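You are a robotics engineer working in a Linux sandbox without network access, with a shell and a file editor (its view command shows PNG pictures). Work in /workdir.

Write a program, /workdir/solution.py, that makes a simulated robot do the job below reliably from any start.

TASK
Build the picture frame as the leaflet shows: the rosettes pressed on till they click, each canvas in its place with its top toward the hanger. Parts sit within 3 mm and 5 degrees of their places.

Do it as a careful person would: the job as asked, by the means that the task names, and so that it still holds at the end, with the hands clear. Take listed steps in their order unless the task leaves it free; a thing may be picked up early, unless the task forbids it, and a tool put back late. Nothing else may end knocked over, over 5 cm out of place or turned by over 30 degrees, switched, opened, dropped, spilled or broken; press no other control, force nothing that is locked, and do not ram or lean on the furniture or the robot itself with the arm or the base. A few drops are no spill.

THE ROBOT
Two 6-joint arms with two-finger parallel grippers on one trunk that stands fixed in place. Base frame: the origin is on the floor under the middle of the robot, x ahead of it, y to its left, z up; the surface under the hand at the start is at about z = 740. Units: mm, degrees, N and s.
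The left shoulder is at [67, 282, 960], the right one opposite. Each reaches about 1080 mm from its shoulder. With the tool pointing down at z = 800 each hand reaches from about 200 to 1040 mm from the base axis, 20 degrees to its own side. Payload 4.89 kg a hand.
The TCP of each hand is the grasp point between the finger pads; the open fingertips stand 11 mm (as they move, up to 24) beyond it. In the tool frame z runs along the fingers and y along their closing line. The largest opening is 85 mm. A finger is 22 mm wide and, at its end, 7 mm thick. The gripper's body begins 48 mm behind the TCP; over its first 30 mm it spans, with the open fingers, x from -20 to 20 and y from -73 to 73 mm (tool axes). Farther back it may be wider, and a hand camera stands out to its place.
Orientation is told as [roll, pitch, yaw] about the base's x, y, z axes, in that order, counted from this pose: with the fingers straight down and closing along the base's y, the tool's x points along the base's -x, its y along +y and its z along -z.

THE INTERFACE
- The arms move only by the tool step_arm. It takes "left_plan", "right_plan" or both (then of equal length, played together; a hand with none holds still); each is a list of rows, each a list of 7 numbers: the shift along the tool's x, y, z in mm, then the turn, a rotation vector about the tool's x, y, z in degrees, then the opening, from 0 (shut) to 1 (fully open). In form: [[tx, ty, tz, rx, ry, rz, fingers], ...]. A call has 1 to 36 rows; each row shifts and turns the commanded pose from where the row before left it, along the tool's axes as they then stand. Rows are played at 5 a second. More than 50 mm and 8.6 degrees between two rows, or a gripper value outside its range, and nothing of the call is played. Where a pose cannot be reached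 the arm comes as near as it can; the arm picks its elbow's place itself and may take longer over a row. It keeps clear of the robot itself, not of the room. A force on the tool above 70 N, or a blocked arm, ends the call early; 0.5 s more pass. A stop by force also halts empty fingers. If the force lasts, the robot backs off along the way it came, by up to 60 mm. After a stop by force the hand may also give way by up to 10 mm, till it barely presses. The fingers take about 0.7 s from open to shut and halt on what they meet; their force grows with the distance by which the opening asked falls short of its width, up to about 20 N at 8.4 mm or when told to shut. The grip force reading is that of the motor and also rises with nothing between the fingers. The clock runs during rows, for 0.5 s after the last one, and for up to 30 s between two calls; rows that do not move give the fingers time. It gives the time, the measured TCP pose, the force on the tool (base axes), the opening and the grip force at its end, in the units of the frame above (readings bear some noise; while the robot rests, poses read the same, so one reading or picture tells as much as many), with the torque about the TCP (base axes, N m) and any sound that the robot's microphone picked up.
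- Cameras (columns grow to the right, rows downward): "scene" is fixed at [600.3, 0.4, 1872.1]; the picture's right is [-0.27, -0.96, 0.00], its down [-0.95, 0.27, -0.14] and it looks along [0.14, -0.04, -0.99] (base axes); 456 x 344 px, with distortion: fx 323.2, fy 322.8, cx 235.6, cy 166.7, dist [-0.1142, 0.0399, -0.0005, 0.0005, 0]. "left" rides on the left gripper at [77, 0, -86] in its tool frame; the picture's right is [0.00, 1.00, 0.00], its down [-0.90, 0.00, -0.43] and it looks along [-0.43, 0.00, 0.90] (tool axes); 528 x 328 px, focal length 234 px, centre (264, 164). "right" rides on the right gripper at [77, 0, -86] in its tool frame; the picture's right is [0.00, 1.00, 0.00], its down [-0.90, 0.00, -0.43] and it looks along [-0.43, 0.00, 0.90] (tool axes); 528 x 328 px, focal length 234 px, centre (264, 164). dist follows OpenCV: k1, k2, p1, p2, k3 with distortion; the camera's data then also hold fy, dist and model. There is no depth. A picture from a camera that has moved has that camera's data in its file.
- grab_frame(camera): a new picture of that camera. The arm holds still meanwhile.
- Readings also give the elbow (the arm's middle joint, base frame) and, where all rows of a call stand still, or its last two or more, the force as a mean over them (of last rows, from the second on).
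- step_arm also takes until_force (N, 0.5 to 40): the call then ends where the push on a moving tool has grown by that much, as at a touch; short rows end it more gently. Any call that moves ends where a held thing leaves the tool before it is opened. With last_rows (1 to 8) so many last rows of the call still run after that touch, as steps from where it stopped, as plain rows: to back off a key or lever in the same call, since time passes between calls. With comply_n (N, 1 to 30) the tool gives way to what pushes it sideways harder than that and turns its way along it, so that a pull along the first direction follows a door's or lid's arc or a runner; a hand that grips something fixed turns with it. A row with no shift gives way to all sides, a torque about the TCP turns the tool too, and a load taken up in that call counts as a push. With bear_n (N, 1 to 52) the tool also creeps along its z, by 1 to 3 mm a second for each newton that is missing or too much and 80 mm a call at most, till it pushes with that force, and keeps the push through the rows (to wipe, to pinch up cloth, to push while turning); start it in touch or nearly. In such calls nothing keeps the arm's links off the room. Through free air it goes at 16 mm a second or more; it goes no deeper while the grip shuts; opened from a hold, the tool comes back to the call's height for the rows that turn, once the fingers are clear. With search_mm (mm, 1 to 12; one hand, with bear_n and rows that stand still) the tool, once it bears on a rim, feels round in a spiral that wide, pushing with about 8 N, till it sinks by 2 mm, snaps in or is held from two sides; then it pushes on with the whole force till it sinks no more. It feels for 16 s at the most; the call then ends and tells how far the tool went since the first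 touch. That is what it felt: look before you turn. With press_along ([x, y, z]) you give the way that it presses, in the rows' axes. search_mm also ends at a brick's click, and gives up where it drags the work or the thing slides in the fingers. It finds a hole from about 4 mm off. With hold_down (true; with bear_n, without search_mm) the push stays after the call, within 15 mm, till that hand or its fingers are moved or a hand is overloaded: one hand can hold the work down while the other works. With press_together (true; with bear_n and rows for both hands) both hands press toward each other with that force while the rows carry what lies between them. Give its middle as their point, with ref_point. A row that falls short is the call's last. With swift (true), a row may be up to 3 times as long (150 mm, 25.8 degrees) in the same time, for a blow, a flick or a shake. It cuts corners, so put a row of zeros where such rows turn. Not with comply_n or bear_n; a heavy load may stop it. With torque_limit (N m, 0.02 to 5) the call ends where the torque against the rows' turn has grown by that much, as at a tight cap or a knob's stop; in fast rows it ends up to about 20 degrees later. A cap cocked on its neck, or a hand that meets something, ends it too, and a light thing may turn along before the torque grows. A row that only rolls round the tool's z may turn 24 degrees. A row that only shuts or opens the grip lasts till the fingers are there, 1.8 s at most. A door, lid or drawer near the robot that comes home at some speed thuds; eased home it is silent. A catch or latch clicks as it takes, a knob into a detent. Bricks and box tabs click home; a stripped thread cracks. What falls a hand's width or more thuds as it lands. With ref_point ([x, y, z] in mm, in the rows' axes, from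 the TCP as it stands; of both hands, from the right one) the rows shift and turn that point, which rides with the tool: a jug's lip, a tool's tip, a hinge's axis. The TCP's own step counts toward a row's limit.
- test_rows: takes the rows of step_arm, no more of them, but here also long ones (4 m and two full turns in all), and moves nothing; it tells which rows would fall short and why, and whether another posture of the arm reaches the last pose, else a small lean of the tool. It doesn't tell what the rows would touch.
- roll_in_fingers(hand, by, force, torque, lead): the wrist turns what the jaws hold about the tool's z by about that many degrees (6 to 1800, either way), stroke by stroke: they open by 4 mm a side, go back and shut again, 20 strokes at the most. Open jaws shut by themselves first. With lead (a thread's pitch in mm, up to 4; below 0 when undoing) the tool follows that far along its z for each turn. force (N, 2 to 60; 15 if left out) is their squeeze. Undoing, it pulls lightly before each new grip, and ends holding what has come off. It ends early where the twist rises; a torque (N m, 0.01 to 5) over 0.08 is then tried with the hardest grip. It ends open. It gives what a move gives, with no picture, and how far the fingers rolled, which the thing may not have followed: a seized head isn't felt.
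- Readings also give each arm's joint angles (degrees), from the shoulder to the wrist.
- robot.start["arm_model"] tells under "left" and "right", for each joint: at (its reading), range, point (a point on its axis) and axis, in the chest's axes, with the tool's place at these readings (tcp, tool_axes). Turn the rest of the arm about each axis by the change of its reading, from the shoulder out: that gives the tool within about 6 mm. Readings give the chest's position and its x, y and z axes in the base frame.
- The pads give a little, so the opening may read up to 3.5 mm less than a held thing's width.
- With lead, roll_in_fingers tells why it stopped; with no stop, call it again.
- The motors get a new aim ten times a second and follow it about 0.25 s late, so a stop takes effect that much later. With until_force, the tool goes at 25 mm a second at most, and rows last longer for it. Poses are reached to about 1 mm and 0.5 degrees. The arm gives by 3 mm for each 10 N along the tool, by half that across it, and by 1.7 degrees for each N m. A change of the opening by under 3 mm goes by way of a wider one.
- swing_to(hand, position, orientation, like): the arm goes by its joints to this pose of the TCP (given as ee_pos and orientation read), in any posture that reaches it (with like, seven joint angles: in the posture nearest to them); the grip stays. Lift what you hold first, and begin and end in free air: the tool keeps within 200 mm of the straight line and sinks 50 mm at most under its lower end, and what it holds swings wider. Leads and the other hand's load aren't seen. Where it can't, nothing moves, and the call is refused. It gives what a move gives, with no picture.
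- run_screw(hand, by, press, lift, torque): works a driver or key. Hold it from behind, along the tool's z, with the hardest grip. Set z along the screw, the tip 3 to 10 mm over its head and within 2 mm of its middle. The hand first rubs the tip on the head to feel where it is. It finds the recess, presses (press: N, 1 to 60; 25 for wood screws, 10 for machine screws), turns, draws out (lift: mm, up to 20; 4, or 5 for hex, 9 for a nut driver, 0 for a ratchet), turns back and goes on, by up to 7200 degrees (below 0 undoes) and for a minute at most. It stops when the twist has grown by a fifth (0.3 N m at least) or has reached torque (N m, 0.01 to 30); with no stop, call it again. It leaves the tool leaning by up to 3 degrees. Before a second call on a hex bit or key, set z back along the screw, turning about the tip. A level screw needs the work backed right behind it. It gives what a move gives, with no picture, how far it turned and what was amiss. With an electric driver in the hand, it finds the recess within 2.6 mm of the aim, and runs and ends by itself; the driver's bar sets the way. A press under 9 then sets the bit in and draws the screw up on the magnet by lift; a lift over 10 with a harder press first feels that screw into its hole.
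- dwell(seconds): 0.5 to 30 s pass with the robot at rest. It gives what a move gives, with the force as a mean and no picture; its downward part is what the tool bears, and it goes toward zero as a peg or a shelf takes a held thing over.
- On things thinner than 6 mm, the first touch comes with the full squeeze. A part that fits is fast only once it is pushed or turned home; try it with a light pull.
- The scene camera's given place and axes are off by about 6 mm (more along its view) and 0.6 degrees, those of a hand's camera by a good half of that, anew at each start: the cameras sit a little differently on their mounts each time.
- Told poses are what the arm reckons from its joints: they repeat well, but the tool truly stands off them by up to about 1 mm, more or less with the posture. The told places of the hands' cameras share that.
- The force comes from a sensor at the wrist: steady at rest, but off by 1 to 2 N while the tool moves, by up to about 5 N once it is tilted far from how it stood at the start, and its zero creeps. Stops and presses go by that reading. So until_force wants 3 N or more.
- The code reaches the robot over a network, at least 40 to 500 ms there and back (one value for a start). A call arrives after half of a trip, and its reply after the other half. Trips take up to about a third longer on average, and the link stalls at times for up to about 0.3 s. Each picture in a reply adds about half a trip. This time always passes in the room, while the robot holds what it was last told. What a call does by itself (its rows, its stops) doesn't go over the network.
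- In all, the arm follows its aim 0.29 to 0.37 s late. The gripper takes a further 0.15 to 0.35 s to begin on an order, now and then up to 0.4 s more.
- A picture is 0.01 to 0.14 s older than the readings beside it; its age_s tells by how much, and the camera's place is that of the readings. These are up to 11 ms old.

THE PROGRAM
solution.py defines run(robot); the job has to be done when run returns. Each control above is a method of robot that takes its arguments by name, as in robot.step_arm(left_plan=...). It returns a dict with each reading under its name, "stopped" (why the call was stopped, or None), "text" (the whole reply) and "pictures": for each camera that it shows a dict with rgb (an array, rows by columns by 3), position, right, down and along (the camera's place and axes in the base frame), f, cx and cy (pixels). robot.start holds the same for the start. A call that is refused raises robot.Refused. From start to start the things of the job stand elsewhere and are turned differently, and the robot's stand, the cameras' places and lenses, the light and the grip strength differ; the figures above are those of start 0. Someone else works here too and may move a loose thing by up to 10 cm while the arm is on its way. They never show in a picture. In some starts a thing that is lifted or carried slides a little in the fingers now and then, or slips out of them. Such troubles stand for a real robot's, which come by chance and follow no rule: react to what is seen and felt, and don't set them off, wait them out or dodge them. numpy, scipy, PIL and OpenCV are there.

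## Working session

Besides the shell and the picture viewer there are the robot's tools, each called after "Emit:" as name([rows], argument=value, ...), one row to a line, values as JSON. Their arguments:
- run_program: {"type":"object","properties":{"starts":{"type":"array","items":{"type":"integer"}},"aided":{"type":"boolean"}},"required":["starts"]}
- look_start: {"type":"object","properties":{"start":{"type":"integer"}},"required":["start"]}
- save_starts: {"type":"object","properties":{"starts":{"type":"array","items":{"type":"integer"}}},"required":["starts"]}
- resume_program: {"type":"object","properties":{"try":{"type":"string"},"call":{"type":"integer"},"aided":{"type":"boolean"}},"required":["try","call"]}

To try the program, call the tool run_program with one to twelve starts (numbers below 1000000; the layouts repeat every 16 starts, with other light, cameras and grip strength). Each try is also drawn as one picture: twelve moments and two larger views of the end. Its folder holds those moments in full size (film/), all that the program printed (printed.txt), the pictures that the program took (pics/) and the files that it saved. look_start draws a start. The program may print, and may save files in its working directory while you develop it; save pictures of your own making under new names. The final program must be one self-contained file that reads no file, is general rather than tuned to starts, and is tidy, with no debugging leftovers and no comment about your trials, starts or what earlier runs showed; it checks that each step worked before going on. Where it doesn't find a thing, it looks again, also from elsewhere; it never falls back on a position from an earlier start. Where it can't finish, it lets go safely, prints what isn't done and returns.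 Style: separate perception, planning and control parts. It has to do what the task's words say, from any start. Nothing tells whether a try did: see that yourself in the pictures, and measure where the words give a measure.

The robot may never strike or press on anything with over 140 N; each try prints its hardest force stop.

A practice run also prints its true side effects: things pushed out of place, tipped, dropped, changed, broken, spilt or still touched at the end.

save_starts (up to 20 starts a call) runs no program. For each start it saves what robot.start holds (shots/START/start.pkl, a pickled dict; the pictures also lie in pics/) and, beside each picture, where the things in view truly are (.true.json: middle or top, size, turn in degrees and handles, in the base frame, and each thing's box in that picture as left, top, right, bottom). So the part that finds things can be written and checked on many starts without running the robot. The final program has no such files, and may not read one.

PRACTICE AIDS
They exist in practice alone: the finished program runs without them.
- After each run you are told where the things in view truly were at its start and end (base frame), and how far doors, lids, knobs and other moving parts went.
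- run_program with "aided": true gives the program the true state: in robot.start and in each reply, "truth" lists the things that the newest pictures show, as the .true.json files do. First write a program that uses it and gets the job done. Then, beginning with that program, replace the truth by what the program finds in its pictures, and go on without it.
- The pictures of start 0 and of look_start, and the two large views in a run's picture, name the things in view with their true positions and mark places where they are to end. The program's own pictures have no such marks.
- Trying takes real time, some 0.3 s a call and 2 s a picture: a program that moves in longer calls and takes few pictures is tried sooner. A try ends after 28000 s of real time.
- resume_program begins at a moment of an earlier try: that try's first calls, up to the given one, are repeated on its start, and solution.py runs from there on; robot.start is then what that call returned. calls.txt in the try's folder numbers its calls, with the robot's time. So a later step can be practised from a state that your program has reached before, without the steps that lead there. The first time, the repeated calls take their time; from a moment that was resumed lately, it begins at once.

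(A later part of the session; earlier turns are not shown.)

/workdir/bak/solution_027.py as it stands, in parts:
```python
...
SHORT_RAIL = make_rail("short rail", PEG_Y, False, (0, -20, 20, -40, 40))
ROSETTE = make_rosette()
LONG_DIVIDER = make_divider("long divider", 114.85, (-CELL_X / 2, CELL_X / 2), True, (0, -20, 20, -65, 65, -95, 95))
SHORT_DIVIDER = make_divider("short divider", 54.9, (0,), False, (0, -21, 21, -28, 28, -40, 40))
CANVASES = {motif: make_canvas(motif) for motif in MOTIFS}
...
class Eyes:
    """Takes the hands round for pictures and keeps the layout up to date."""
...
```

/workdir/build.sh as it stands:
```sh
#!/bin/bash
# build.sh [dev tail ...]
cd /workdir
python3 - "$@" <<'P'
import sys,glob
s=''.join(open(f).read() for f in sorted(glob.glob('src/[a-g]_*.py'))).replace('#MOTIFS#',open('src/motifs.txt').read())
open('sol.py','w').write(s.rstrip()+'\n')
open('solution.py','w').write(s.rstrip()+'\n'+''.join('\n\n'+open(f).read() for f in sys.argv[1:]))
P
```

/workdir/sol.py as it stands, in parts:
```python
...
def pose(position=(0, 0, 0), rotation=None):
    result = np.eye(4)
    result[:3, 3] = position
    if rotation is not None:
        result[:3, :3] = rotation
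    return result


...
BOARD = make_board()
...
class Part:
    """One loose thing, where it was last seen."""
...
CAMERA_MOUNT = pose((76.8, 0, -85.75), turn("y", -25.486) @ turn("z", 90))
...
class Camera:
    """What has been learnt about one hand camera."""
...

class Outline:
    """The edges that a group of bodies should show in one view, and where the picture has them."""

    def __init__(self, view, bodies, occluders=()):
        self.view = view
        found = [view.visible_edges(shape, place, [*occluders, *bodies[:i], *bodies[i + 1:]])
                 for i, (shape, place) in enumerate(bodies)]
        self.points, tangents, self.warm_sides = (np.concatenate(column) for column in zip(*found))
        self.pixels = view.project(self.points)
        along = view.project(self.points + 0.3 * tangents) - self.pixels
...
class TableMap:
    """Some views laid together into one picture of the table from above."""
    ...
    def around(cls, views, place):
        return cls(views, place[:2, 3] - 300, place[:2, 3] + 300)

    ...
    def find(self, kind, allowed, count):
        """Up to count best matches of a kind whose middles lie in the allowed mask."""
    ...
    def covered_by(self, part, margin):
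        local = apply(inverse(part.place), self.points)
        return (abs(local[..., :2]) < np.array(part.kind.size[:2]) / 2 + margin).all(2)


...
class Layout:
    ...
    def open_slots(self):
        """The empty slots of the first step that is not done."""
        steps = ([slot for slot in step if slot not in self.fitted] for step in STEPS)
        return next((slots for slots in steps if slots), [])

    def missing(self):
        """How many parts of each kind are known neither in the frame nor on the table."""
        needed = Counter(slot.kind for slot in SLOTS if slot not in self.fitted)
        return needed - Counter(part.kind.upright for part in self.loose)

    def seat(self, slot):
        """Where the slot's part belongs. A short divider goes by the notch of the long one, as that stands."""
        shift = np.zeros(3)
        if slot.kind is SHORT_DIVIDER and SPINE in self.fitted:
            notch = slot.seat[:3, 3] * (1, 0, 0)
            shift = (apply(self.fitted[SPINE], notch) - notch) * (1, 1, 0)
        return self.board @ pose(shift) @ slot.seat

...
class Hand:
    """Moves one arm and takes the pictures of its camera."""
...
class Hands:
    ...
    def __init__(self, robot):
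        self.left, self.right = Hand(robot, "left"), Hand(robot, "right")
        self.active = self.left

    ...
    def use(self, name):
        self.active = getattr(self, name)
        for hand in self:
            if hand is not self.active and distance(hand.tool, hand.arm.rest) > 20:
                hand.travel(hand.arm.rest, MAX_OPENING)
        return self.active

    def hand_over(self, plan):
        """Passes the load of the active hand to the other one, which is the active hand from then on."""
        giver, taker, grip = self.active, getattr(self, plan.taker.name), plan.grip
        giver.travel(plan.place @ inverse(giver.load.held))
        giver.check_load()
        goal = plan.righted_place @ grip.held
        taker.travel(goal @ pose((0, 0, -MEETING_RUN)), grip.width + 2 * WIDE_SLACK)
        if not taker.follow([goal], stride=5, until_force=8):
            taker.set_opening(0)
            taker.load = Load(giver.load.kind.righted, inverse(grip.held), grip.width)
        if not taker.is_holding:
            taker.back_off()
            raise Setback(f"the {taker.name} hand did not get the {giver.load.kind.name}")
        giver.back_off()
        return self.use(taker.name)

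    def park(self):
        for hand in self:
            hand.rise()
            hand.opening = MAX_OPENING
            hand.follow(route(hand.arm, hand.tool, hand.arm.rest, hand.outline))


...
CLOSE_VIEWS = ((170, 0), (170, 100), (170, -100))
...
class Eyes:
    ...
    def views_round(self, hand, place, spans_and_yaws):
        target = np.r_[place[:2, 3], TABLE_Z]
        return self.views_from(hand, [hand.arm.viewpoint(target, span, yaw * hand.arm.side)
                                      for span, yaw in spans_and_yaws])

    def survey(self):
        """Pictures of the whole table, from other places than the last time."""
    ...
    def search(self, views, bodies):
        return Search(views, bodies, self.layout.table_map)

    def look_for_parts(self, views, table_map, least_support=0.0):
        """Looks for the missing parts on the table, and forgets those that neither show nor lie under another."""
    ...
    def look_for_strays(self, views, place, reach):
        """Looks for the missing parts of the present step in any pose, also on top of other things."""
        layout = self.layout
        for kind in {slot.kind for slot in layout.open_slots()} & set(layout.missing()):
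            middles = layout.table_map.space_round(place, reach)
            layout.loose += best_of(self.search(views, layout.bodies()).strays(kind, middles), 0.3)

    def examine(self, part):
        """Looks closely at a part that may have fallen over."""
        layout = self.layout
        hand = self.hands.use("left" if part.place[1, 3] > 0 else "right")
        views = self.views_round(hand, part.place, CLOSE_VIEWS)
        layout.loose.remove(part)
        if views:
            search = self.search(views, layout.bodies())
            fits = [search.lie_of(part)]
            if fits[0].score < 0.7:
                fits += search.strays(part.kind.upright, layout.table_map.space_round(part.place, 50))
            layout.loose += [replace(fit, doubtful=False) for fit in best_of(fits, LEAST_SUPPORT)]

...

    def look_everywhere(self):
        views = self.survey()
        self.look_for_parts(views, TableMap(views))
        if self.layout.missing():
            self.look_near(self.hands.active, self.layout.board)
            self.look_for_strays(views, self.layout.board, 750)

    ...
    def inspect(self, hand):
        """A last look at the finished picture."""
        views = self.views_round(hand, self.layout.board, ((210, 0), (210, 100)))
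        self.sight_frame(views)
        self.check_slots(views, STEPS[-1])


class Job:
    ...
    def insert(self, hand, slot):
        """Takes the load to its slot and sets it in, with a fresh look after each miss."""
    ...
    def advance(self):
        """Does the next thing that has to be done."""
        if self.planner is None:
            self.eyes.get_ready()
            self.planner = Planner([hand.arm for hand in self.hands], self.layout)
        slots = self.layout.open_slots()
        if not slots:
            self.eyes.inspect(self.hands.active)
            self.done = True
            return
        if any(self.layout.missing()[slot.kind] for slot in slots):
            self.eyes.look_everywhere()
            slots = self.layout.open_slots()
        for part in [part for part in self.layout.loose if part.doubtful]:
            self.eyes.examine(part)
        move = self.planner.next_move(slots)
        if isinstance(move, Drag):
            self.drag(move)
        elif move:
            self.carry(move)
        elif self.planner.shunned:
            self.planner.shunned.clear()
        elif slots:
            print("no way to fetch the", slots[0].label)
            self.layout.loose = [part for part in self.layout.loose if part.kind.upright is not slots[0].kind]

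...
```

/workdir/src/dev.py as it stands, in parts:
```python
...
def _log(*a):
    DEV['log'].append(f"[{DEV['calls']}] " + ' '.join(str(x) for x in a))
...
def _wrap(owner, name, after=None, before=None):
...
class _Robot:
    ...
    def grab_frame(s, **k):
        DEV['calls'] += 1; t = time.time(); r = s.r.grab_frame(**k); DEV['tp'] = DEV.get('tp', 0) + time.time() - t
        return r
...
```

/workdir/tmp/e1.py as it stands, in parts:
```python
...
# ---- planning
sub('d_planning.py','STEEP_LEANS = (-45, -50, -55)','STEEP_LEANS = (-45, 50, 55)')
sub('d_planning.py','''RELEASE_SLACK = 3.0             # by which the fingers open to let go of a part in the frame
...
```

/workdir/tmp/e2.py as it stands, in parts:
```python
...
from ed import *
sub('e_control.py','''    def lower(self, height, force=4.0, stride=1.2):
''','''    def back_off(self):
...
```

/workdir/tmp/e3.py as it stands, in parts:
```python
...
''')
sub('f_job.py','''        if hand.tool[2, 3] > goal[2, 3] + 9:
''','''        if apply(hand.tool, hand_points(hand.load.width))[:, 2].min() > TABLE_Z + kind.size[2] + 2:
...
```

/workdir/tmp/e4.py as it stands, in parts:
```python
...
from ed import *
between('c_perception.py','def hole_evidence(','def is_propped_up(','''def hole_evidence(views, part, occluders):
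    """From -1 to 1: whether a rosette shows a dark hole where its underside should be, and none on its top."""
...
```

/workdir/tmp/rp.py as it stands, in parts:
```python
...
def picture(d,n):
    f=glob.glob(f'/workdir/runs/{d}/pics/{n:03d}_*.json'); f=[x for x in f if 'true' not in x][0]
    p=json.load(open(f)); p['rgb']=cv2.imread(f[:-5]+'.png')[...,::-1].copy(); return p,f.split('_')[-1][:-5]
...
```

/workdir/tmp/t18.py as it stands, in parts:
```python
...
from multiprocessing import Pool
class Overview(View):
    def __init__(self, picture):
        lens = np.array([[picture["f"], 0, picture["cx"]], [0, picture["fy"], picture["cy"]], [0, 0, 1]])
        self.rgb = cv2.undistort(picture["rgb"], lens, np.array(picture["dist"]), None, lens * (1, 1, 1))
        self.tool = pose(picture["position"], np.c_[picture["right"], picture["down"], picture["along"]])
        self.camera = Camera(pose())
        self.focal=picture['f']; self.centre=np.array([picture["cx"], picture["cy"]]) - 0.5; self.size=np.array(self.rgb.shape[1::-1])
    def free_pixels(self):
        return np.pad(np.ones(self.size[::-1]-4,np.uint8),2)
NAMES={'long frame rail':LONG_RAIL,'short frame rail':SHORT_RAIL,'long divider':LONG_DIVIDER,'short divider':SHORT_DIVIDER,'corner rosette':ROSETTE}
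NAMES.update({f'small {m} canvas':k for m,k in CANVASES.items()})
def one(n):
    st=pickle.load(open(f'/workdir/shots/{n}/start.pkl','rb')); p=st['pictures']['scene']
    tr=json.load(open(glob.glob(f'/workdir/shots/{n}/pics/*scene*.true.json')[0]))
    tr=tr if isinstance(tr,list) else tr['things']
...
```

```bash
cd /workdir && python3 - <<'P'
import sys; sys.path.insert(0,'tmp'); from ed import *
sub('c_perception.py','''class Outline:
    """The edges''','''class Overview(View):
    """A picture of the fixed camera over the table, rid of its distortion. It is coarse and a few cm off."""

    def __init__(self, picture):
        lens = np.array([[picture["f"], 0, picture["cx"]], [0, picture["fy"], picture["cy"]], [0, 0, 1]])
        rgb = cv2.undistort(picture["rgb"], lens, np.array(picture["dist"], float))
        super().__init__({**picture, "rgb": rgb}, Camera(pose(rotation=CAMERA_MOUNT[:3, :3])), picture["position"], 0)

    def free_pixels(self):
        return np.pad(np.ones(self.size[::-1] - 4, np.uint8), 2)


class Outline:
    """The edges''')
sub('d_planning.py','''    def seat(self, slot):
        """Where the slot's part belongs.''','''    def lacking(self):
        """The missing kinds that the present step needs."""
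        return [kind for kind in self.missing() if any(slot.kind is kind for slot in self.open_slots())]

    def seat(self, slot):
        """Where the slot's part belongs.''')
sub('e_control.py','''        self.left, self.right = Hand(robot, "left"), Hand(robot, "right")
''','''        self.robot = robot
        self.left, self.right = Hand(robot, "left"), Hand(robot, "right")
''')
sub('e_control.py','''    def hand_over(self, plan):
        """Passes''','''    def nearest(self, place):
        return self.use("left" if place[1, 3] > 0 else "right")

    def overview(self):
        """A picture of the fixed camera, with both hands out of its way."""
        self.park()
        return Overview(self.robot.grab_frame(camera="scene")["pictures"]["scene"])

    def hand_over(self, plan):
        """Passes''')
sub('f_job.py','''        for kind in {slot.kind for slot in layout.open_slots()} & set(layout.missing()):
''','''        for kind in layout.lacking():
''')
sub('f_job.py','''        hand = self.hands.use("left" if part.place[1, 3] > 0 else "right")
        views = self.views_round(hand, part.place, CLOSE_VIEWS)
''','''        views = self.views_round(self.hands.nearest(part.place), part.place, CLOSE_VIEWS)
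''')
sub('f_job.py','''    def look_everywhere(self):
        views = self.survey()
        self.look_for_parts(views, TableMap(views))
        if self.layout.missing():
''','''    def follow_hints(self):
        """Looks closely wherever the fixed camera seems to show a part that is lacking."""
        layout, overview = self.layout, TableMap([self.hands.overview()])
        for kind in layout.lacking():
            allowed = layout.table_map.top & overview.seen
            for known in [Part(BOARD, layout.board), *layout.loose]:
                allowed &= ~overview.covered_by(known, 15)
            for hint in overview.find(kind, allowed, layout.missing()[kind] + 2):
                if not layout.missing()[kind]:
                    break
                views = self.views_round(self.hands.nearest(hint.place), hint.place, CLOSE_VIEWS[:2])
                if views:
                    self.look_for_parts(views, TableMap.around(views, hint.place), 0.55)

    def look_everywhere(self):
        views = self.survey()
        self.look_for_parts(views, TableMap(views))
        if self.layout.lacking():
            self.follow_hints()
        if self.layout.lacking():
''')
sub('f_job.py','''        slots = self.layout.open_slots()
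        if not slots:
            self.eyes.inspect(self.hands.active)
            self.done = True
            return
        if any(self.layout.missing()[slot.kind] for slot in slots):
            self.eyes.look_everywhere()
            slots = self.layout.open_slots()
        for part in [part for part in self.layout.loose if part.doubtful]:
            self.eyes.examine(part)
        move''','''        if not self.layout.open_slots():
            self.eyes.inspect(self.hands.active)
            self.done = True
            return
        if self.layout.lacking():
            self.eyes.look_everywhere()
        for part in [part for part in self.layout.loose if part.doubtful]:
            self.eyes.examine(part)
        slots = self.layout.open_slots()
        move''')
P
./build.sh && python3 tmp/unused.py; awk 'length>120' sol.py; sed -n 15,32p src/dev.py; sed -n 86,110p src/dev.py; grep -n "def rise" -A10 src/e_control.py; grep -n "def viewpoint" -A22 src/d_planning.py
```

```text
never read: ['_', '__iter__']
undefined: []
        return r
    if isinstance(owner, dict): owner[name] = new
    else: setattr(owner, name, new)
class _Robot:
    def __init__(s, r): s.r = r; s.start = r.start; s.Refused = r.Refused
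    def grab_frame(s, **k):
        DEV['calls'] += 1; t = time.time(); r = s.r.grab_frame(**k); DEV['tp'] = DEV.get('tp', 0) + time.time() - t
        return r
    def step_arm(s, **k):
        if DEV['calls'] > (1300 if 'truth' in s.start else 1000): raise SystemError('call cap')
        DEV['calls'] += 1; t = time.time(); r = s.r.step_arm(**k); DEV['ts'] = DEV.get('ts', 0) + time.time() - t
        h = 'left' if 'left_plan' in k else 'right'
        opt = {a: b for a, b in k.items() if 'plan' not in a and a != 'press_along'}
        extra = [l for l in r['text'].split('\n') if not any(l.startswith(p) for p in ('left_', 'right_', 'clock', 'chest'))]
        _log('   step', h, len(k[h + '_plan']), opt or '', 't', r['clock'], r[h + '_ee_pos'], r[h + '_orientation'], 'F', r[h + '_force'], 'M', r[h + '_moment'], 'gap', r[h + '_finger_gap'], ' | '.join(extra)[:300])
        return r
def _look(v, s, hand):
    v.n = DEV['n']; DEV['n'] += 1
_wrap(Job, 'drag', None, lambda job, d: (DEV.setdefault('states', {}).update({DEV['calls']: _state(job)}), _log('CARRY DRAG', d.part.kind.name if d.part else 'frame', d.tool[:3, 3], d.arm.name, d.way)))
_old_init = Setback.__init__
def _sb(self, *a): _old_init(self, *a); _log('SETBACK', *a)
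Setback.__init__ = _sb
_run = run
def run(robot):
    try:
        _run(_Robot(robot))
    except Exception:
        _log(traceback.format_exc()); print(traceback.format_exc()[-700:])
    finally:
        open('log.txt', 'w').write('\n'.join(DEV['log']) + '\n')
        pickle.dump({k: DEV.get(k) for k in ('views', 'states', 'map', 'strays', 'stances')}, open('dev.pkl', 'wb'))
        print('calls', DEV['calls'], 'views', DEV['n'], f'real {time.time()-DEV["t0"]:.0f}s (steps {DEV.get("ts",0):.0f} pics {DEV.get("tp",0):.0f} cpu {time.process_time():.0f} mem {resource.getrusage(0).ru_maxrss//1024})')
113:    def rise(self, least=0.0):
114-        """Goes straight up until it is over the parts."""
115-        height = max(least, CARRY_HEIGHT - apply(self.tool, self.outline)[:, 2].min())
116-        if height > 0:
117-            self.follow([raised(self.tool, min(height, 5)), raised(self.tool, height)], stride=14)
118-
119-    def set_opening(self, opening):
120-        self.opening = float(np.clip(opening, 0, MAX_OPENING))
121-        self.play([np.zeros(6)])
122-
123-    def let_go(self, slack):
64:    def viewpoint(self, target, span, yaw=0.0, pitch=0.0):
65-        """A tool pose whose camera looks at the target from that far, leaning as much as reach requires."""
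66-        outward = np.cross(target - self.base, UP)
67-        outward /= np.linalg.norm(outward)
68-        for lean in np.arange(0, 46, 5):
69-            rotation = twist(np.r_[0, 0, 0, lean * outward])[:3, :3] @ turn("z", yaw) @ turn("y", pitch) @ TOOL_DOWN
70-            tool = pose(target, rotation @ CAMERA_MOUNT[:3, :3]) @ pose((0, 0, -span)) @ inverse(CAMERA_MOUNT)
71-            tool = self.off_leaflet(tool, hand_points(MAX_OPENING))
72-            if self.reaches(tool) and apply(tool, hand_points(MAX_OPENING))[:, 2].min() > CARRY_HEIGHT - 5:
73-                return tool
74-        return None
75-
76-
77-@cache
78-def hand_points(gap):
79-    """Points on the outside of a hand with its camera, in the tool frame."""
80-    outline = Shape(4.0)
81-    for low, high in hand_boxes(gap):
82-        outline.block(low, high)
83-    directions = np.array([d for d in itertools.product((-1, 0, 1), repeat=3) if any(d)], float)
84-    housing = CAMERA_MOUNT[:3, 3] + 32 * directions / np.linalg.norm(directions, axis=1, keepdims=True)
85-    coupling = [circle(39, 16) + (0, 0, z) for z in (-78, -105, -130)]
86-    return np.vstack([outline.edges[0], corners_of(hand_boxes(gap)), housing, *coupling])
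```

```bash
cd /workdir && cat > src/exp3.py <<'P'
# ---- development only: the wide survey overlooks some parts, to exercise the hints ----
_lfp = Eyes.look_for_parts
def _blind(eyes, views, table_map, least_support=0.0):
    before = list(eyes.layout.loose)
    _lfp(eyes, views, table_map, least_support)
    if len(views) >= 6 and 'truth' in eyes.hands.robot.start:
        new = [p for p in eyes.layout.loose if p not in before]
        hide = [p for p in new if p.kind in (SHORT_DIVIDER, LONG_DIVIDER, CANVASES['harbour'])]
        for kind in (ROSETTE, SHORT_RAIL):
            hide += sorted((p for p in new if p.kind is kind), key=lambda p: p.place[1, 3])[:1]
        eyes.layout.loose = [p for p in eyes.layout.loose if p not in hide]
        _log('BLIND', [p.kind.name for p in hide])
Eyes.look_for_parts = _blind
_wrap(Eyes, 'follow_hints', lambda r, s, eyes: (_log('HINTS done, lacking', [k.name for k in eyes.layout.lacking()]), print('hints: still lacking', [k.name for k in eyes.layout.lacking()])), lambda eyes: _log('HINTS', [k.name for k in eyes.layout.lacking()]))
P
./build.sh src/dev.py src/exp3.py && cp -r src bak/src_028 && sed -n 9,15p src/dev.py
```

```text
def _wrap(owner, name, after=None, before=None):
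    old = owner[name] if isinstance(owner, dict) else getattr(owner, name)
    def new(*a, **k):
        s = before(*a, **k) if before else None
        r = old(*a, **k)
        if after: after(r, s, *a, **k)
        return r
```

Emit:
run_program(starts=[218,51,56,213], aided=true)

```text
start 218: the program ran to its end; ended at 1124 s after 517 calls; force stops 0; side effects: none; picture: runs/028_start218/film.png
truly, at the start (base frame, mm): backing board middle [864.0, 10.0, 754.0], turned -85.0 degrees; long frame rail middle [654.0, 20.0, 747.0], turned -87.0 degrees; short frame rail middle [738.0, -221.0, 747.0], turned 178.0 degrees; long frame rail middle [728.0, -1.0, 747.0], turned 93.0 degrees; short frame rail middle [961.0, -215.0, 747.0], turned 29.0 degrees; long divider middle [1030.0, 74.0, 746.0], turned 86.0 degrees; short divider middle [932.0, -305.0, 746.0], turned -175.0 degrees; short divider middle [740.0, -480.0, 746.0], turned -27.0 degrees; small hill canvas middle [848.0, 309.0, 749.0], turned -107.0 degrees; small palm canvas middle [686.0, 228.0, 749.0], turned -7.0 degrees; small sunflower canvas middle [943.0, 274.0, 749.0], turned -89.0 degrees; small harbour canvas middle [663.0, 326.0, 749.0], turned -100.0 degrees; small cat canvas middle [882.0, 424.0, 749.0], turned 153.0 degrees; small poppy canvas middle [1039.0, 310.0, 749.0], turned -67.0 degrees; corner rosette middle [726.0, -171.0, 747.0], turned 64.0 degrees; corner rosette middle [751.0, -381.0, 747.0], turned -145.0 degrees
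truly, at the end (base frame, mm): backing board middle [868.0, 79.0, 754.0], turned -85.0 degrees; long frame rail middle [789.0, 72.0, 755.0], turned 95.0 degrees; short frame rail middle [845.0, 205.0, 755.0], turned 5.0 degrees; long frame rail middle [925.0, 84.0, 755.0], turned -85.0 degrees; short frame rail middle [868.0, -49.0, 755.0], turned 5.0 degrees; long divider middle [856.0, 79.0, 754.0], turned 95.0 degrees; short divider middle [860.0, 39.0, 754.0], turned 5.0 degrees; short divider middle [853.0, 118.0, 755.0], turned -175.0 degrees; small hill canvas middle [881.0, 161.0, 760.0], turned -85.0 degrees; small palm canvas middle [887.0, 82.0, 760.0], turned -85.0 degrees; small sunflower canvas middle [894.0, 3.0, 760.0], turned -85.0 degrees; small harbour canvas middle [819.0, 156.0, 760.0], turned -85.0 degrees; small cat canvas middle [826.0, 77.0, 760.0], turned -85.0 degrees; small poppy canvas middle [833.0, -4.0, 760.0], turned -85.0 degrees; corner rosette middle [913.0, 211.0, 769.0], turned -41.0 degrees; corner rosette middle [800.0, -55.0, 769.0], turned 140.0 degrees
the right camera's views of the board do not agree
hints: still lacking []
hints: still lacking []
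hints: still lacking []
hints: still lacking []
the frame is built
calls 517 views 186 real 1599s (steps 1274 pics 210 cpu 112 mem 371)

start 51: the program ran to its end; ended at 1305 s after 600 calls; force stops 0; side effects: none; picture: runs/028_start51/film.png
truly, at the start (base frame, mm): backing board middle [856.0, 0.0, 754.0], turned -90.0 degrees; long frame rail middle [663.0, -31.0, 747.0], turned -89.0 degrees; short frame rail middle [963.0, -204.0, 747.0], turned 1.0 degrees; long frame rail middle [728.0, -1.0, 747.0], turned -93.0 degrees; short frame rail middle [917.0, -283.0, 747.0], turned -18.0 degrees; long divider middle [1003.0, 22.0, 746.0], turned 89.0 degrees; short divider middle [1027.0, -372.0, 746.0], turned -180.0 degrees; short divider middle [702.0, -369.0, 746.0], turned 158.0 degrees; small hill canvas middle [940.0, 283.0, 749.0], turned 121.0 degrees; small palm canvas middle [713.0, 198.0, 749.0], turned 105.0 degrees; small sunflower canvas middle [706.0, 359.0, 749.0], turned -96.0 degrees; small harbour canvas middle [906.0, 191.0, 749.0], turned -16.0 degrees; small cat canvas middle [802.0, 422.0, 749.0], turned 26.0 degrees; small poppy canvas middle [815.0, 215.0, 749.0], turned 88.0 degrees; corner rosette middle [674.0, -459.0, 747.0], turned -123.0 degrees; corner rosette middle [809.0, -229.0, 747.0], turned -160.0 degrees
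truly, at the end (base frame, mm): backing board middle [857.0, -1.0, 754.0], turned -90.0 degrees; long frame rail middle [914.0, -1.0, 755.0], turned 90.0 degrees; short frame rail middle [846.0, 127.0, 755.0], turned 0.0 degrees; long frame rail middle [778.0, 0.0, 755.0], turned 90.0 degrees; short frame rail middle [847.0, -128.0, 755.0], turned -180.0 degrees; long divider middle [845.0, 1.0, 754.0], turned -90.0 degrees; short divider middle [845.0, 40.0, 754.0], turned -180.0 degrees; short divider middle [846.0, -40.0, 754.0], turned 0.0 degrees; small hill canvas middle [876.0, 80.0, 760.0], turned -90.0 degrees; small palm canvas middle [875.0, 1.0, 760.0], turned -90.0 degrees; small sunflower canvas middle [876.0, -80.0, 760.0], turned -90.0 degrees; small harbour canvas middle [815.0, 80.0, 760.0], turned -90.0 degrees; small cat canvas middle [815.0, 0.0, 760.0], turned -90.0 degrees; small poppy canvas middle [815.0, -82.0, 760.0], turned -90.0 degrees; corner rosette middle [778.0, 126.0, 769.0], turned 180.0 degrees; corner rosette middle [779.0, -128.0, 769.0], turned 134.0 degrees
hints: still lacking []
hints: still lacking []
hints: still lacking []
no way to fetch the long divider
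hints: still lacking []
hints: still lacking ['short divider']
the short divider is not where it was
hints: still lacking []
the short divider sits badly in the fingers
the frame is built
calls 600 views 218 real 1915s (steps 1522 pics 200 cpu 180 mem 418)

start 56: the program ran to its end; ended at 1091 s after 516 calls; force stops 0; side effects: none; picture: runs/028_start56/film.png
truly, at the start (base frame, mm): backing board middle [855.0, -73.0, 754.0], turned -93.0 degrees; long frame rail middle [662.0, -137.0, 747.0], turned -85.0 degrees; short frame rail middle [891.0, -305.0, 747.0], turned 5.0 degrees; long frame rail middle [726.0, -94.0, 747.0], turned -91.0 degrees; short frame rail middle [882.0, -365.0, 747.0], turned -3.0 degrees; long divider middle [1031.0, -68.0, 746.0], turned 93.0 degrees; short divider middle [807.0, -451.0, 746.0], turned -176.0 degrees; short divider middle [717.0, -527.0, 746.0], turned -121.0 degrees; small hill canvas middle [987.0, 152.0, 749.0], turned -76.0 degrees; small palm canvas middle [751.0, 130.0, 749.0], turned 124.0 degrees; small sunflower canvas middle [882.0, 149.0, 749.0], turned 49.0 degrees; small harbour canvas middle [978.0, 308.0, 749.0], turned -177.0 degrees; small cat canvas middle [758.0, 282.0, 749.0], turned 98.0 degrees; small poppy canvas middle [658.0, 267.0, 749.0], turned 167.0 degrees; corner rosette middle [798.0, -255.0, 747.0], turned 83.0 degrees; corner rosette middle [837.0, -565.0, 747.0], turned -170.0 degrees
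truly, at the end (base frame, mm): backing board middle [856.0, -74.0, 754.0], turned -93.0 degrees; long frame rail middle [913.0, -77.0, 755.0], turned 87.0 degrees; short frame rail middle [851.0, 54.0, 755.0], turned 177.0 degrees; long frame rail middle [777.0, -70.0, 755.0], turned 87.0 degrees; short frame rail middle [838.0, -201.0, 755.0], turned -3.0 degrees; long divider middle [844.0, -72.0, 754.0], turned -93.0 degrees; short divider middle [842.0, -112.0, 754.0], turned 177.0 degrees; short divider middle [846.0, -33.0, 754.0], turned 177.0 degrees; small hill canvas middle [877.0, 5.0, 760.0], turned -93.0 degrees; small palm canvas middle [876.0, -74.0, 760.0], turned -93.0 degrees; small sunflower canvas middle [870.0, -154.0, 760.0], turned -93.0 degrees; small harbour canvas middle [818.0, 8.0, 760.0], turned -93.0 degrees; small cat canvas middle [814.0, -71.0, 760.0], turned -93.0 degrees; small poppy canvas middle [809.0, -151.0, 760.0], turned -93.0 degrees; corner rosette middle [771.0, -197.0, 769.0], turned -3.0 degrees; corner rosette middle [906.0, -204.0, 769.0], turned 87.0 degrees
the long rail is not where it was
hints: still lacking []
hints: still lacking []
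hints: still lacking []
hints: still lacking []
the frame is built
calls 516 views 176 real 1582s (steps 1293 pics 162 cpu 117 mem 361)

start 213: the program ran to its end; ended at 1391 s after 603 calls; force stops 0; side effects: none; picture: runs/028_start213/film.png
truly, at the start (base frame, mm): backing board middle [844.0, -28.0, 754.0], turned -88.0 degrees; long frame rail middle [651.0, -118.0, 747.0], turned -89.0 degrees; short frame rail middle [699.0, -363.0, 747.0], turned 71.0 degrees; long frame rail middle [707.0, -58.0, 747.0], turned -89.0 degrees; short frame rail middle [885.0, -279.0, 747.0], turned -12.0 degrees; long divider middle [990.0, -104.0, 746.0], turned 81.0 degrees; short divider middle [1019.0, -302.0, 746.0], turned 108.0 degrees; short divider middle [1006.0, -440.0, 746.0], turned 80.0 degrees; small hill canvas middle [925.0, 383.0, 749.0], turned 161.0 degrees; small palm canvas middle [663.0, 145.0, 749.0], turned 11.0 degrees; small sunflower canvas middle [990.0, 135.0, 749.0], turned -94.0 degrees; small harbour canvas middle [961.0, 280.0, 749.0], turned -91.0 degrees; small cat canvas middle [876.0, 201.0, 749.0], turned 110.0 degrees; small poppy canvas middle [693.0, 259.0, 749.0], turned 151.0 degrees; corner rosette middle [773.0, -401.0, 747.0], turned 89.0 degrees; corner rosette middle [768.0, -543.0, 747.0], turned -170.0 degrees
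truly, at the end (base frame, mm): backing board middle [845.0, -27.0, 754.0], turned -88.0 degrees; long frame rail middle [902.0, -25.0, 755.0], turned 92.0 degrees; short frame rail middle [829.0, 100.0, 755.0], turned 2.0 degrees; long frame rail middle [766.0, -30.0, 755.0], turned 92.0 degrees; short frame rail middle [838.0, -155.0, 755.0], turned -178.0 degrees; long divider middle [834.0, -27.0, 754.0], turned 92.0 degrees; short divider middle [835.0, -66.0, 754.0], turned 2.0 degrees; short divider middle [832.0, 13.0, 754.0], turned 2.0 degrees; small hill canvas middle [860.0, 54.0, 760.0], turned -88.0 degrees; small palm canvas middle [864.0, -25.0, 760.0], turned -88.0 degrees; small sunflower canvas middle [866.0, -107.0, 760.0], turned -88.0 degrees; small harbour canvas middle [800.0, 52.0, 760.0], turned -88.0 degrees; small cat canvas middle [802.0, -27.0, 760.0], turned -88.0 degrees; small poppy canvas middle [806.0, -107.0, 760.0], turned -88.0 degrees; corner rosette middle [771.0, -157.0, 769.0], turned 1.0 degrees; corner rosette middle [906.0, -152.0, 769.0], turned 91.0 degrees
hints: still lacking []
hints: still lacking []
hints: still lacking []
the long divider has left the fingers
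hints: still lacking []
hints: still lacking []
the right arm was stopped: stopped in row 9 (right hand): the held thing left the tool; the commanded pose is now the measured one
the frame is built
calls 603 views 206 real 2009s (steps 1625 pics 240 cpu 136 mem 398)
```

```bash
cd /workdir && grep -c "^HINTS done" runs/028_*/log.txt; grep -n -E "HINTS|BLIND|SETBACK|^CARRY|^detect|stance|stray|calibrate" runs/028_start51/log.txt | cut -c1-230 | sed -n 1,110p | grep -v "detect \[\]" | tail -62; echo; grep -n -E "calibrate|SETBACK|^CARRY|^detect" runs/028_start218/log.txt | cut -c1-160 | head -9
```

```text
runs/028_start213/log.txt:0
runs/028_start218/log.txt:0
runs/028_start51/log.txt:0
runs/028_start56/log.txt:0
37:[34] calibrate 8 (array([845.12,  -0.33, 740.2 ]), np.float64(89.93180357388464)) [-0.91 -0.69 -1.94  0.12 -0.16  0.6 ]
55:[51] calibrate 8 (array([844.91,  -0.38, 740.1 ]), np.float64(89.99387827498298)) [-1.4   0.3  -5.24 -0.04 -0.04  0.19]
114:[51] BLIND ['harbour canvas', 'long divider', 'short divider', 'short divider', 'rosette', 'short rail']
223:[101] BLIND ['harbour canvas', 'long divider', 'short divider', 'short divider', 'rosette', 'short rail']
224:[101] HINTS ['short rail']
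235:[108] HINTS done, lacking []
345:[164] BLIND ['harbour canvas', 'long divider', 'short divider', 'short divider', 'rosette']
346:[164] HINTS ['rosette']
358:[171] HINTS done, lacking []
505:[257] BLIND ['harbour canvas', 'long divider', 'short divider', 'short divider']
506:[257] HINTS ['long divider']
520:[262] HINTS done, lacking []
582:[302] BLIND ['harbour canvas', 'long divider', 'short divider', 'short divider']
583:[302] HINTS ['long divider']
593:[309] HINTS done, lacking []
661:[348] BLIND ['harbour canvas', 'short divider']
662:[348] HINTS ['short divider']
693:[364] HINTS done, lacking ['short divider']
746:[396] SETBACK the short divider is not where it was
784:[421] BLIND ['short divider']
785:[421] HINTS ['short divider']
794:[428] HINTS done, lacking []
874:[468] SETBACK the short divider sits badly in the fingers

37:[34] calibrate 8 None [0. 0. 0. 0. 0. 0.]
38:[34] SETBACK the right camera's views of the board do not agree
75:[68] calibrate 8 (array([857.04,  78.23, 740.39]), np.float64(94.76821653161947)) [ 3.69 -3.6   6.43 -0.1   0.11  0.2 ]
93:[85] calibrate 8 (array([857.21,  76.53, 740.34]), np.float64(94.6986352773676)) [-0.51 -0.69 -8.32 -0.14 -0.47  0.32]
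```

```bash
cd /workdir && sed -n '505,545p;582,620p;640,800p' runs/028_start51/log.txt | grep -v "  step \|presence\|detect \[\]" | cut -c1-190 | head -130
```

```text
[257] BLIND ['harbour canvas', 'long divider', 'short divider', 'short divider']
[257] HINTS ['long divider']
[262]    look 94
[262]    lying harbour canvas [94] sup 0.21 moved [ 4.08  9.77  0.    0.    0.   -1.09] at [1086.09 -165.21  740.  ] -86.1
[262]    motif harbour canvas [-0.02  0.03]
[262]    lying harbour canvas [94] sup 0.31 moved [-2.87 10.34  0.    0.    0.   -0.17] at [1088.05 -196.24  740.  ] -85.2
[262]    motif harbour canvas [0.04 0.06]
[262]    lying harbour canvas [94] sup 0.17 moved [-7.49  5.64  0.    0.    0.   -0.9 ] at [1070.96   31.95  740.  ] -85.9
[262]    motif harbour canvas [0.18 0.23]
[262]    lying long divider [94] sup 0.76 moved [ 1.28 -1.06  0.    0.    0.   -0.29] at [1003.06   21.28  740.  ] 89.5
[262]    lying short divider [94] sup 0.36 moved [  2.13 -11.9    0.     0.     0.    -9.81] at [1085.72 -157.06  740.  ] 84.1
[262] detect [('long divider', [1003.0, 21.0], 90, 0.56)]
[262] HINTS done, lacking []
[264]    look 95
[264] STANCE long divider [95] [1003.   21.] z0.0 tilt 0 0.80
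[264] CARRY long divider [1003.21   21.5 ] left x-62 yaw178 lean15 side-16 w8 slack 7.0 -> ('spot', array([700.,   0.]), -90) cost 4.45 real 741s
[266]    look 96
[266]    lying long divider [96] sup 0.69 moved [-0.11  0.51  0.    0.    0.   -0.15] at [1002.7    21.39  740.  ] 89.3
[269]    look 97
[269]    lying long divider [97] sup 0.93 moved [-0.08 -0.04  0.    0.    0.    0.  ] at [1002.74   21.31  740.  ] 89.3
[273]    look 98
[273]       try 0 0.84 [-0.15 -0.02  0.21 -0.01 -0.12  0.16]
[273]       try 1 0.84 [-0.06  0.    1.1   0.02 -0.58  0.17]
[273]    held long divider [98] sup 0.84 moved [-0.15 -0.02  0.21 -0.01 -0.12  0.16] at [699.4    0.16 782.95] -89.8
[280]    look 99
[302] BLIND ['harbour canvas', 'long divider', 'short divider', 'short divider']
[302] HINTS ['long divider']
[307]    look 110
[309]    look 111
[309]    lying long divider [110, 111] sup 0.85 moved [ 0.09 -0.76  0.    0.    0.    0.35] at [700.76   0.09 740.  ] 90.1
[309] detect [('long divider', [701.0, 0.0], 90, 0.71)]
[309] HINTS done, lacking []
[311]    look 112
[313]    look 113
[315]    look 114
[315] STANCE long divider [112, 113, 114] [701.   0.] z0.0 tilt 0 0.88
[315] CARRY long divider [700.63   0.11] left x-19 yaw180 lean7 side0 w8 slack 14.0 -> long divider cost 0.26 real 909s
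[317]    look 115
[317]    lying long divider [115] sup 1.00 moved [-0.   -0.35  0.    0.    0.    0.04] at [700.98   0.11 740.  ] 90.1
[320]    look 116
[320]    lying long divider [116] sup 1.00 moved [-0.06  0.31  0.    0.    0.   -0.03] at [700.67   0.05 740.  ] 90.1
[324]    look 117
[324]       try 0 0.95 [ 0.18 -0.13  0.   -0.14 -0.02 -0.07]
[324]       try 1 0.87 [ 0.2  -0.13  0.17 -0.15 -0.45 -0.06]
[324]    held long divider [117] sup 0.95 moved [ 0.18 -0.13  0.   -0.14 -0.02 -0.07] at [846.98  -1.74 781.92] -89.7
[324]    board board [117] sup 0.90 moved [-0.25 -0.3  -1.22  0.02  0.07 -0.12] at [846.32  -0.86 739.62] -89.8
[325]    miss [ 0.97 -0.01  0.4 ] 0.14
[326]    miss [-0.03 -0.21 -0.  ] 0.14
[337]    look 122
[339]    look 123
[342]    look 124
[344]    look 125
[346]    look 126
[348]    look 127
[348]    lying harbour canvas [122, 123] sup 0.80 moved [-1.99 -0.49  0.    0.    0.   -1.01] at [905.95 190.04 740.  ] -16.0
[348]    motif harbour canvas [0.98 0.97]
[348]    lying harbour canvas [122, 123] sup 0.20 moved [-8.69  1.15  0.    0.    0.    3.65] at [934.23 182.06 740.  ] -16.3
[348]    motif harbour canvas [0.7  0.62]
[348]    lying harbour canvas [122, 126] sup 0.13 moved [ 4.44  6.69  0.    0.    0.   -0.07] at [1075.05   10.16  740.  ] -85.1
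[348]    motif harbour canvas [0.19 0.24]
[348]    lying short divider [127, 124] sup 0.59 moved [2.46 1.77 0.   0.   0.   0.68] at [1026.46 -372.23  740.  ] 0.7
[348] detect [('harbour canvas', [906.0, 190.0], -16, 0.89), ('short divider', [1026.0, -372.0], 1, 0.6)]
[348] BLIND ['harbour canvas', 'short divider']
[348] HINTS ['short divider']
[353]    look 128
[355]    look 129
[355]    lying harbour canvas [128, 129] sup 0.18 moved [8.58 8.86 0.   0.   0.   6.35] at [1090.22 -230.91  740.  ] -73.6
[355]    motif harbour canvas [0. 0.]
[355]    lying harbour canvas [129, 128] sup 0.09 moved [2.14 5.94 0.   0.   0.   8.19] at [1097.65 -362.09  740.  ] -136.8
[355]    motif harbour canvas [0.32 0.42]
[355]    lying short divider [129, 128] sup 0.89 moved [ 8.72 -0.98  0.    0.    0.   -3.17] at [1026.76 -372.45  740.  ] 0.3
[355] detect [('short divider', [1027.0, -372.0], 0, 0.65)]
[357]    look 130
[359]    look 131
[359]    lying short divider [130, 131] sup 0.42 moved [-9.74  0.66  0.    0.    0.   -2.  ] at [ 698.93 -367.95  740.  ] 158.0
[362]    look 132
[364]    look 133
[364]    lying harbour canvas [133, 132] sup 0.90 moved [-1.47 -1.41  0.    0.    0.   -1.17] at [906.21 191.02 740.  ] -16.2
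[364]    motif harbour canvas [0.97 0.95]
[364]    lying harbour canvas [133, 132] sup 0.30 moved [-8.73 -6.89  0.    0.    0.   -4.14] at [898.22 166.4  740.  ] 160.9
[364]    motif harbour canvas [-0.    0.24]
[364]    lying harbour canvas [133, 132] sup 0.14 moved [-9.26 -1.65  0.    0.    0.   -1.31] at [934.63 182.8  740.  ] -16.3
[364]    motif harbour canvas [0.68 0.63]
[364] detect [('harbour canvas', [906.0, 191.0], -16, 0.92)]
[364] HINTS done, lacking ['short divider']
[366]    look 134
[368]    look 135
[370]    look 136
[370]    fitted short divider [134, 135, 136] sup 0.32 moved [-0.5   2.8  -0.01 -0.   -0.   -1.44] at [845.39  40.78 747.18] -1.3
[370]    fitted short divider [134, 135, 136] sup 0.28 moved [-1.37 -1.29 -0.02 -0.    0.    0.36] at [844.86 -43.02 747.15] 0.5
[370] STRAY short divider [134, 135, 136] [('short divider on its side', array([1067.98,   42.92,  743.74]), -87, 'tilt', 45, 0.19), ('short divider on its back', array([1078.08,  -54.53,  7
[370] STRAY short divider [120, 121, 122, 123, 124, 125, 126, 127] [('short divider', array([608.18, 151.8 , 740.  ]), 90, 'tilt', 0, 0.28), ('short divider', array([607.98, 168.45, 740.  ])
[373]    look 137
[375]    look 138
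[377]    look 139
[377] STANCE short divider [137, 138, 139] [1027. -372.] z0.0 tilt 0 0.69
[377] STRAY short divider [137, 138, 139] []
[380]    look 140
[382]    look 141
[384]    look 142
[384] STANCE harbour canvas [140, 141, 142] [906. 191.] z0.0 tilt 0 0.87
[386]    look 143
[388]    look 144
[390]    look 145
[390] STANCE short divider [143, 144, 145] [607.  32.] z0.0 tilt 0 -0.01
[390] STRAY short divider [143, 144, 145] [('short divider on its side', array([604.67,  -4.37, 740.  ]), 90, 'tilt', 0, 0.1), ('short divider', array([603.4 ,  -4.34, 740.  ]), 85, 'tilt', 
[390] CARRY short divider [1026.65 -372.48] right x-20 yaw0 lean-7 side0 w8 slack 14.0 -> right short divider cost 0.79 real 1198s
[393]    look 146
[393]    lying short divider [146] sup 0.89 moved [-0.29 -0.19  0.    0.    0.   -0.11] at [1026.36 -372.67  740.  ] 0.3
[396]    look 147
[396]    lying short divider [147] sup 0.86 moved [-0.54  0.14  0.    0.    0.    0.06] at [1025.82 -372.54  740.  ] 0.4
[396] SETBACK the short divider is not where it was
[399]    look 148
[399]    lying short divider [148] sup 0.91 moved [-1.47  0.09  0.    0.    0.    0.32] at [1026.83 -372.81  740.  ] 0.3
[399] detect [('short divider', [1027.0, -373.0], 0, 0.74)]
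[401]    look 149
[403]    look 150
[403]    fitted short divider [148, 149, 150] sup 0.00 moved [0. 0. 0. 0. 0. 0.] at [845.9   37.98 747.19] 0.2
[403]    fitted short divider [148, 149, 150] sup 0.00 moved [0. 0. 0. 0. 0. 0.] at [846.22 -41.72 747.17] 0.2
[403] STRAY short divider [148, 149, 150] [('short divider', array([1077.04, -188.78,  740.  ]), 100, 'tilt', 0, 0.19)]
[406]    look 151
[408]    look 152
[410]    look 153
[412]    look 154
[415]    look 155
[417]    look 156
[419]    look 157
[421]    look 158
[421]    lying short divider [155, 156] sup 0.57 moved [-0.05 -0.82  0.    0.    0.    1.22] at [ 702.37 -369.27  740.  ] 157.8
[421] detect [('short divider', [702.0, -369.0], 158, 0.58)]
```

```bash
cd /workdir && sed -n '545,562p;850,876p' runs/028_start51/log.txt | grep -v "detect \[\]" | cut -c1-210; python3 - <<'P'
import glob,re
rows=[]
for f in sorted(glob.glob('runs/02[1-8]_start*/log.txt')):
    L=open(f).read().split('\n')
    for i,l in enumerate(L):
        m=re.search(r'presence (.*) (-?[\d.]+)$',l)
        if not m or float(m[2])>0: continue
        for j in range(i-1,max(i-3,0),-1):
            k=re.search(r'(lying|fitted) (.*?) \[.*?\] sup ([\d.]+)',L[j])
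            if k and k[2]==m[1] and 'presence' not in L[i-1]:
                if float(k[3])>0.42: rows.append((float(k[3]),float(m[2]),k[1],m[1],f.split('/')[1],l.split(']')[0], 'SETBACK' in L[i+1]))
                break
for r in sorted(rows,reverse=True)[:30]: print(r)
P
```

```text
[280]    look 99
[281]    step right 15  t 566.5 [699.5, -3.6, 808.5] [0.0, 0.0, -100.0] F [0.0, 0.1, -0.3] M [-0.03, 0.03, 0.02] gap 85.1 right joints allow a turn about the tool's z of: [50.0, -290.0]
[282]    look 100
[283]    step right 29  t 573.2 [699.8, 2.5, 808.5] [0.2, -0.1, 99.9] F [-0.9, -0.7, 1.4] M [0.08, -0.13, 0.01] gap 85.1 right joints allow a turn about the tool's z of: [250.0, -90.0]
[284]    look 101
[284] STANCE long divider [99, 100, 101] [701.  -0.] z0.0 tilt 0 0.37
[284] STRAY long divider [99, 100, 101] []
[285]    step right 34  t 585.7 [560.3, -559.8, 1000.3] [0.1, -0.1, 0.2] F [-0.2, -0.2, 0.4] M [0.01, -0.01, 0.0] gap 85.1 right joints allow a turn about the tool's z of: [200.0, -140.0]
[286]    step left 7  t 587.9 [735.3, 404.4, 943.2] [0.1, -0.1, 25.1] F [0.5, 0.7, 0.2] M [-0.12, 0.05, 0.0] gap 85.1 left joints allow a turn about the tool's z of: [190.0, -160.0]
[287]    look 102
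[288]    step left 9  t 590.6 [733.4, 104.4, 942.1] [0.0, -0.2, 25.1] F [0.9, 0.3, 1.1] M [-0.06, 0.15, -0.02] gap 85.1 left joints allow a turn about the tool's z of: [210.0, -130.0]
[289]    look 103
[290]    step left 5  t 592.5 [908.2, 108.7, 938.0] [-3.1, -3.7, 25.0] F [0.2, 0.7, 1.0] M [-0.09, 0.03, -0.02] gap 85.1 left joints allow a turn about the tool's z of: [210.0, -130.0]
[291]    look 104
[292]    step left 9  t 595.2 [925.2, 405.2, 942.1] [-0.6, 0.1, 24.7] F [0.7, 0.2, 1.6] M [-0.01, 0.1, -0.01] gap 85.1 left joints allow a turn about the tool's z of: [190.0, -150.0]
[293]    look 105
[294]    step left 12  t 598.5 [559.5, 558.4, 1001.1] [0.2, -0.1, 0.1] F [0.9, 0.8, 1.3] M [-0.11, 0.13, -0.02] gap 85.1 left joints allow a turn about the tool's z of: [140.0, -200.0]
[295]    step right 12  t 601.6 [735.5, -456.2, 942.6] [-0.4, 0.1, 25.0] F [-0.9, -0.3, 0.4] M [0.02, -0.12, 0.01] gap 85.1 right joints allow a turn about the tool's z of: [210.0, -130.0]
[459]    look 171
[459]    board board [171] sup 0.59 moved [-0.26 -0.   -0.18  0.   -0.07 -0.03] at [846.34  -1.19 740.06] -89.9
[459]    fitted short divider [171] sup 1.00 moved [-0.24  1.46  0.   -0.    0.    0.05] at [846.37 -40.59 747.71] 0.1
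[459] CARRY short divider [1026.79 -372.48] right x-18 yaw0 lean-15 side0 w8 slack 14.0 -> left short divider cost 1.20 real 1421s
[460]    step right 26  t 1008.7 [1001.9, -373.0, 816.5] [-0.2, -14.9, 0.6] F [-0.1, 0.3, 0.7] M [-0.04, 0.06, 0.0] gap 21.6 right joints allow a turn about the tool's z of: [180.0, -170.0]
[461]    look 172
[461]    lying short divider [172] sup 1.00 moved [-0.89 -0.11  0.    0.    0.   -0.04] at [1025.9  -372.59  740.  ] 0.4
[461]    presence short divider 0.05
[462]    step right 2  t 1010.1 [1001.0, -372.6, 798.4] [-0.3, -14.9, 0.6] F [-0.2, -0.3, 0.8] M [0.03, 0.05, 0.03] gap 21.6 right joints allow a turn about the tool's z of: [180.0, -170.0]
[463]    step right 6 {'until_force': 8} t 1012.1 [1002.1, -372.8, 771.1] [0.3, -15.0, 0.0] F [-0.4, 0.3, 0.7] M [-0.03, -0.01, 0.02] gap 21.6 right joints allow a turn about the tool's z of: [180.0, -170.0]
[464]    look 173
[464]    lying short divider [173] sup 0.85 moved [-0.42  0.1   0.    0.    0.   -0.01] at [1025.48 -372.5   740.  ] 0.4
[464]    presence short divider 0.00
[465]    step right 1  t 1013.9 [1002.1, -372.8, 771.2] [0.2, -15.0, 0.0] F [-0.3, -0.8, 0.5] M [0.1, -0.01, 0.04] gap 7.9 right joints allow a turn about the tool's z of: [180.0, -170.0]
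[466]    step right 4  t 1015.5 [1002.0, -372.7, 812.6] [0.3, -15.0, 0.0] F [-0.2, -0.7, -0.1] M [0.1, 0.01, 0.03] gap 7.9 right joints allow a turn about the tool's z of: [180.0, -170.0]
[467]    step right 15  t 1019.2 [822.3, 37.7, 812.7] [0.0, -15.0, 0.0] F [0.5, -0.4, 0.1] M [0.07, 0.11, 0.05] gap 7.9 right joints allow a turn about the tool's z of: [150.0, -190.0]
[468]    look 174
[468]       try 0 0.63 [ 1.5  -0.33  0.05 -0.01 -0.   -0.43]
[468]       try 1 0.66 [-0.57 -0.27  6.93  0.01 -3.95 -0.31]
[468]       try 2 0.65 [-1.39 -0.2  10.12  0.04 -6.03 -0.21]
[468]       try 4 0.66 [-1.86 -0.12 10.47  0.04 -5.82 -0.12]
[468]    held short divider [174] sup 0.66 moved [-0.57 -0.27  6.93  0.01 -3.95 -0.31] at [845.15  37.4  788.47] -0.2
[468]    board board [174] sup 0.72 moved [ 0.02 -0.13  0.65  0.    0.06  0.12] at [846.21  -1.21 740.71] -89.8
[468]    wall long divider [174] sup 0.81 moved [-0.37 -0.02  0.    0.    0.    0.05] at [846.36  -1.86 748.28] -89.7
[468] SETBACK the short divider sits badly in the fingers
[469]    step right 11  t 1023.4 [695.2, 39.9, 807.6] [0.0, -11.3, -74.3] F [-0.7, -0.8, 0.7] M [0.14, -0.05, 0.05] gap 7.9 right joints allow a turn about the tool's z of: [70.0, -280.0]
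[470]    look 175
(1.0, -0.01, 'lying', 'sunflower canvas on its back', '024_start42', '[56', False)
(1.0, -0.03, 'lying', 'short divider', '023_start51', '[422', False)
(1.0, -0.05, 'lying', 'poppy canvas', '024_start32', '[96', False)
(1.0, -0.07, 'lying', 'poppy canvas', '024_start32', '[99', True)
(0.99, -0.07, 'lying', 'long divider', '021_start51', '[271', True)
(0.99, -0.09, 'lying', 'short divider', '021_start51', '[328', True)
(0.95, -0.01, 'lying', 'cat canvas', '024_start37', '[94', False)
(0.94, -0.04, 'lying', 'short divider', '023_start51', '[443', False)
(0.92, -0.02, 'lying', 'sunflower canvas on its back', '024_start42', '[53', False)
(0.88, -0.01, 'lying', 'short divider', '021_start51', '[342', False)
(0.86, -0.09, 'lying', 'short divider', '023_start51', '[406', True)
(0.86, -0.11, 'lying', 'short divider', '028_start51', '[396', True)
(0.85, 0.0, 'lying', 'short divider', '028_start51', '[464', False)
(0.84, -0.12, 'lying', 'short rail', '023_start51', '[126', True)
(0.8, 0.0, 'fitted', 'long rail', '025_start40', '[70', False)
(0.44, -0.39, 'fitted', 'short divider', '023_start69', '[349', False)
```

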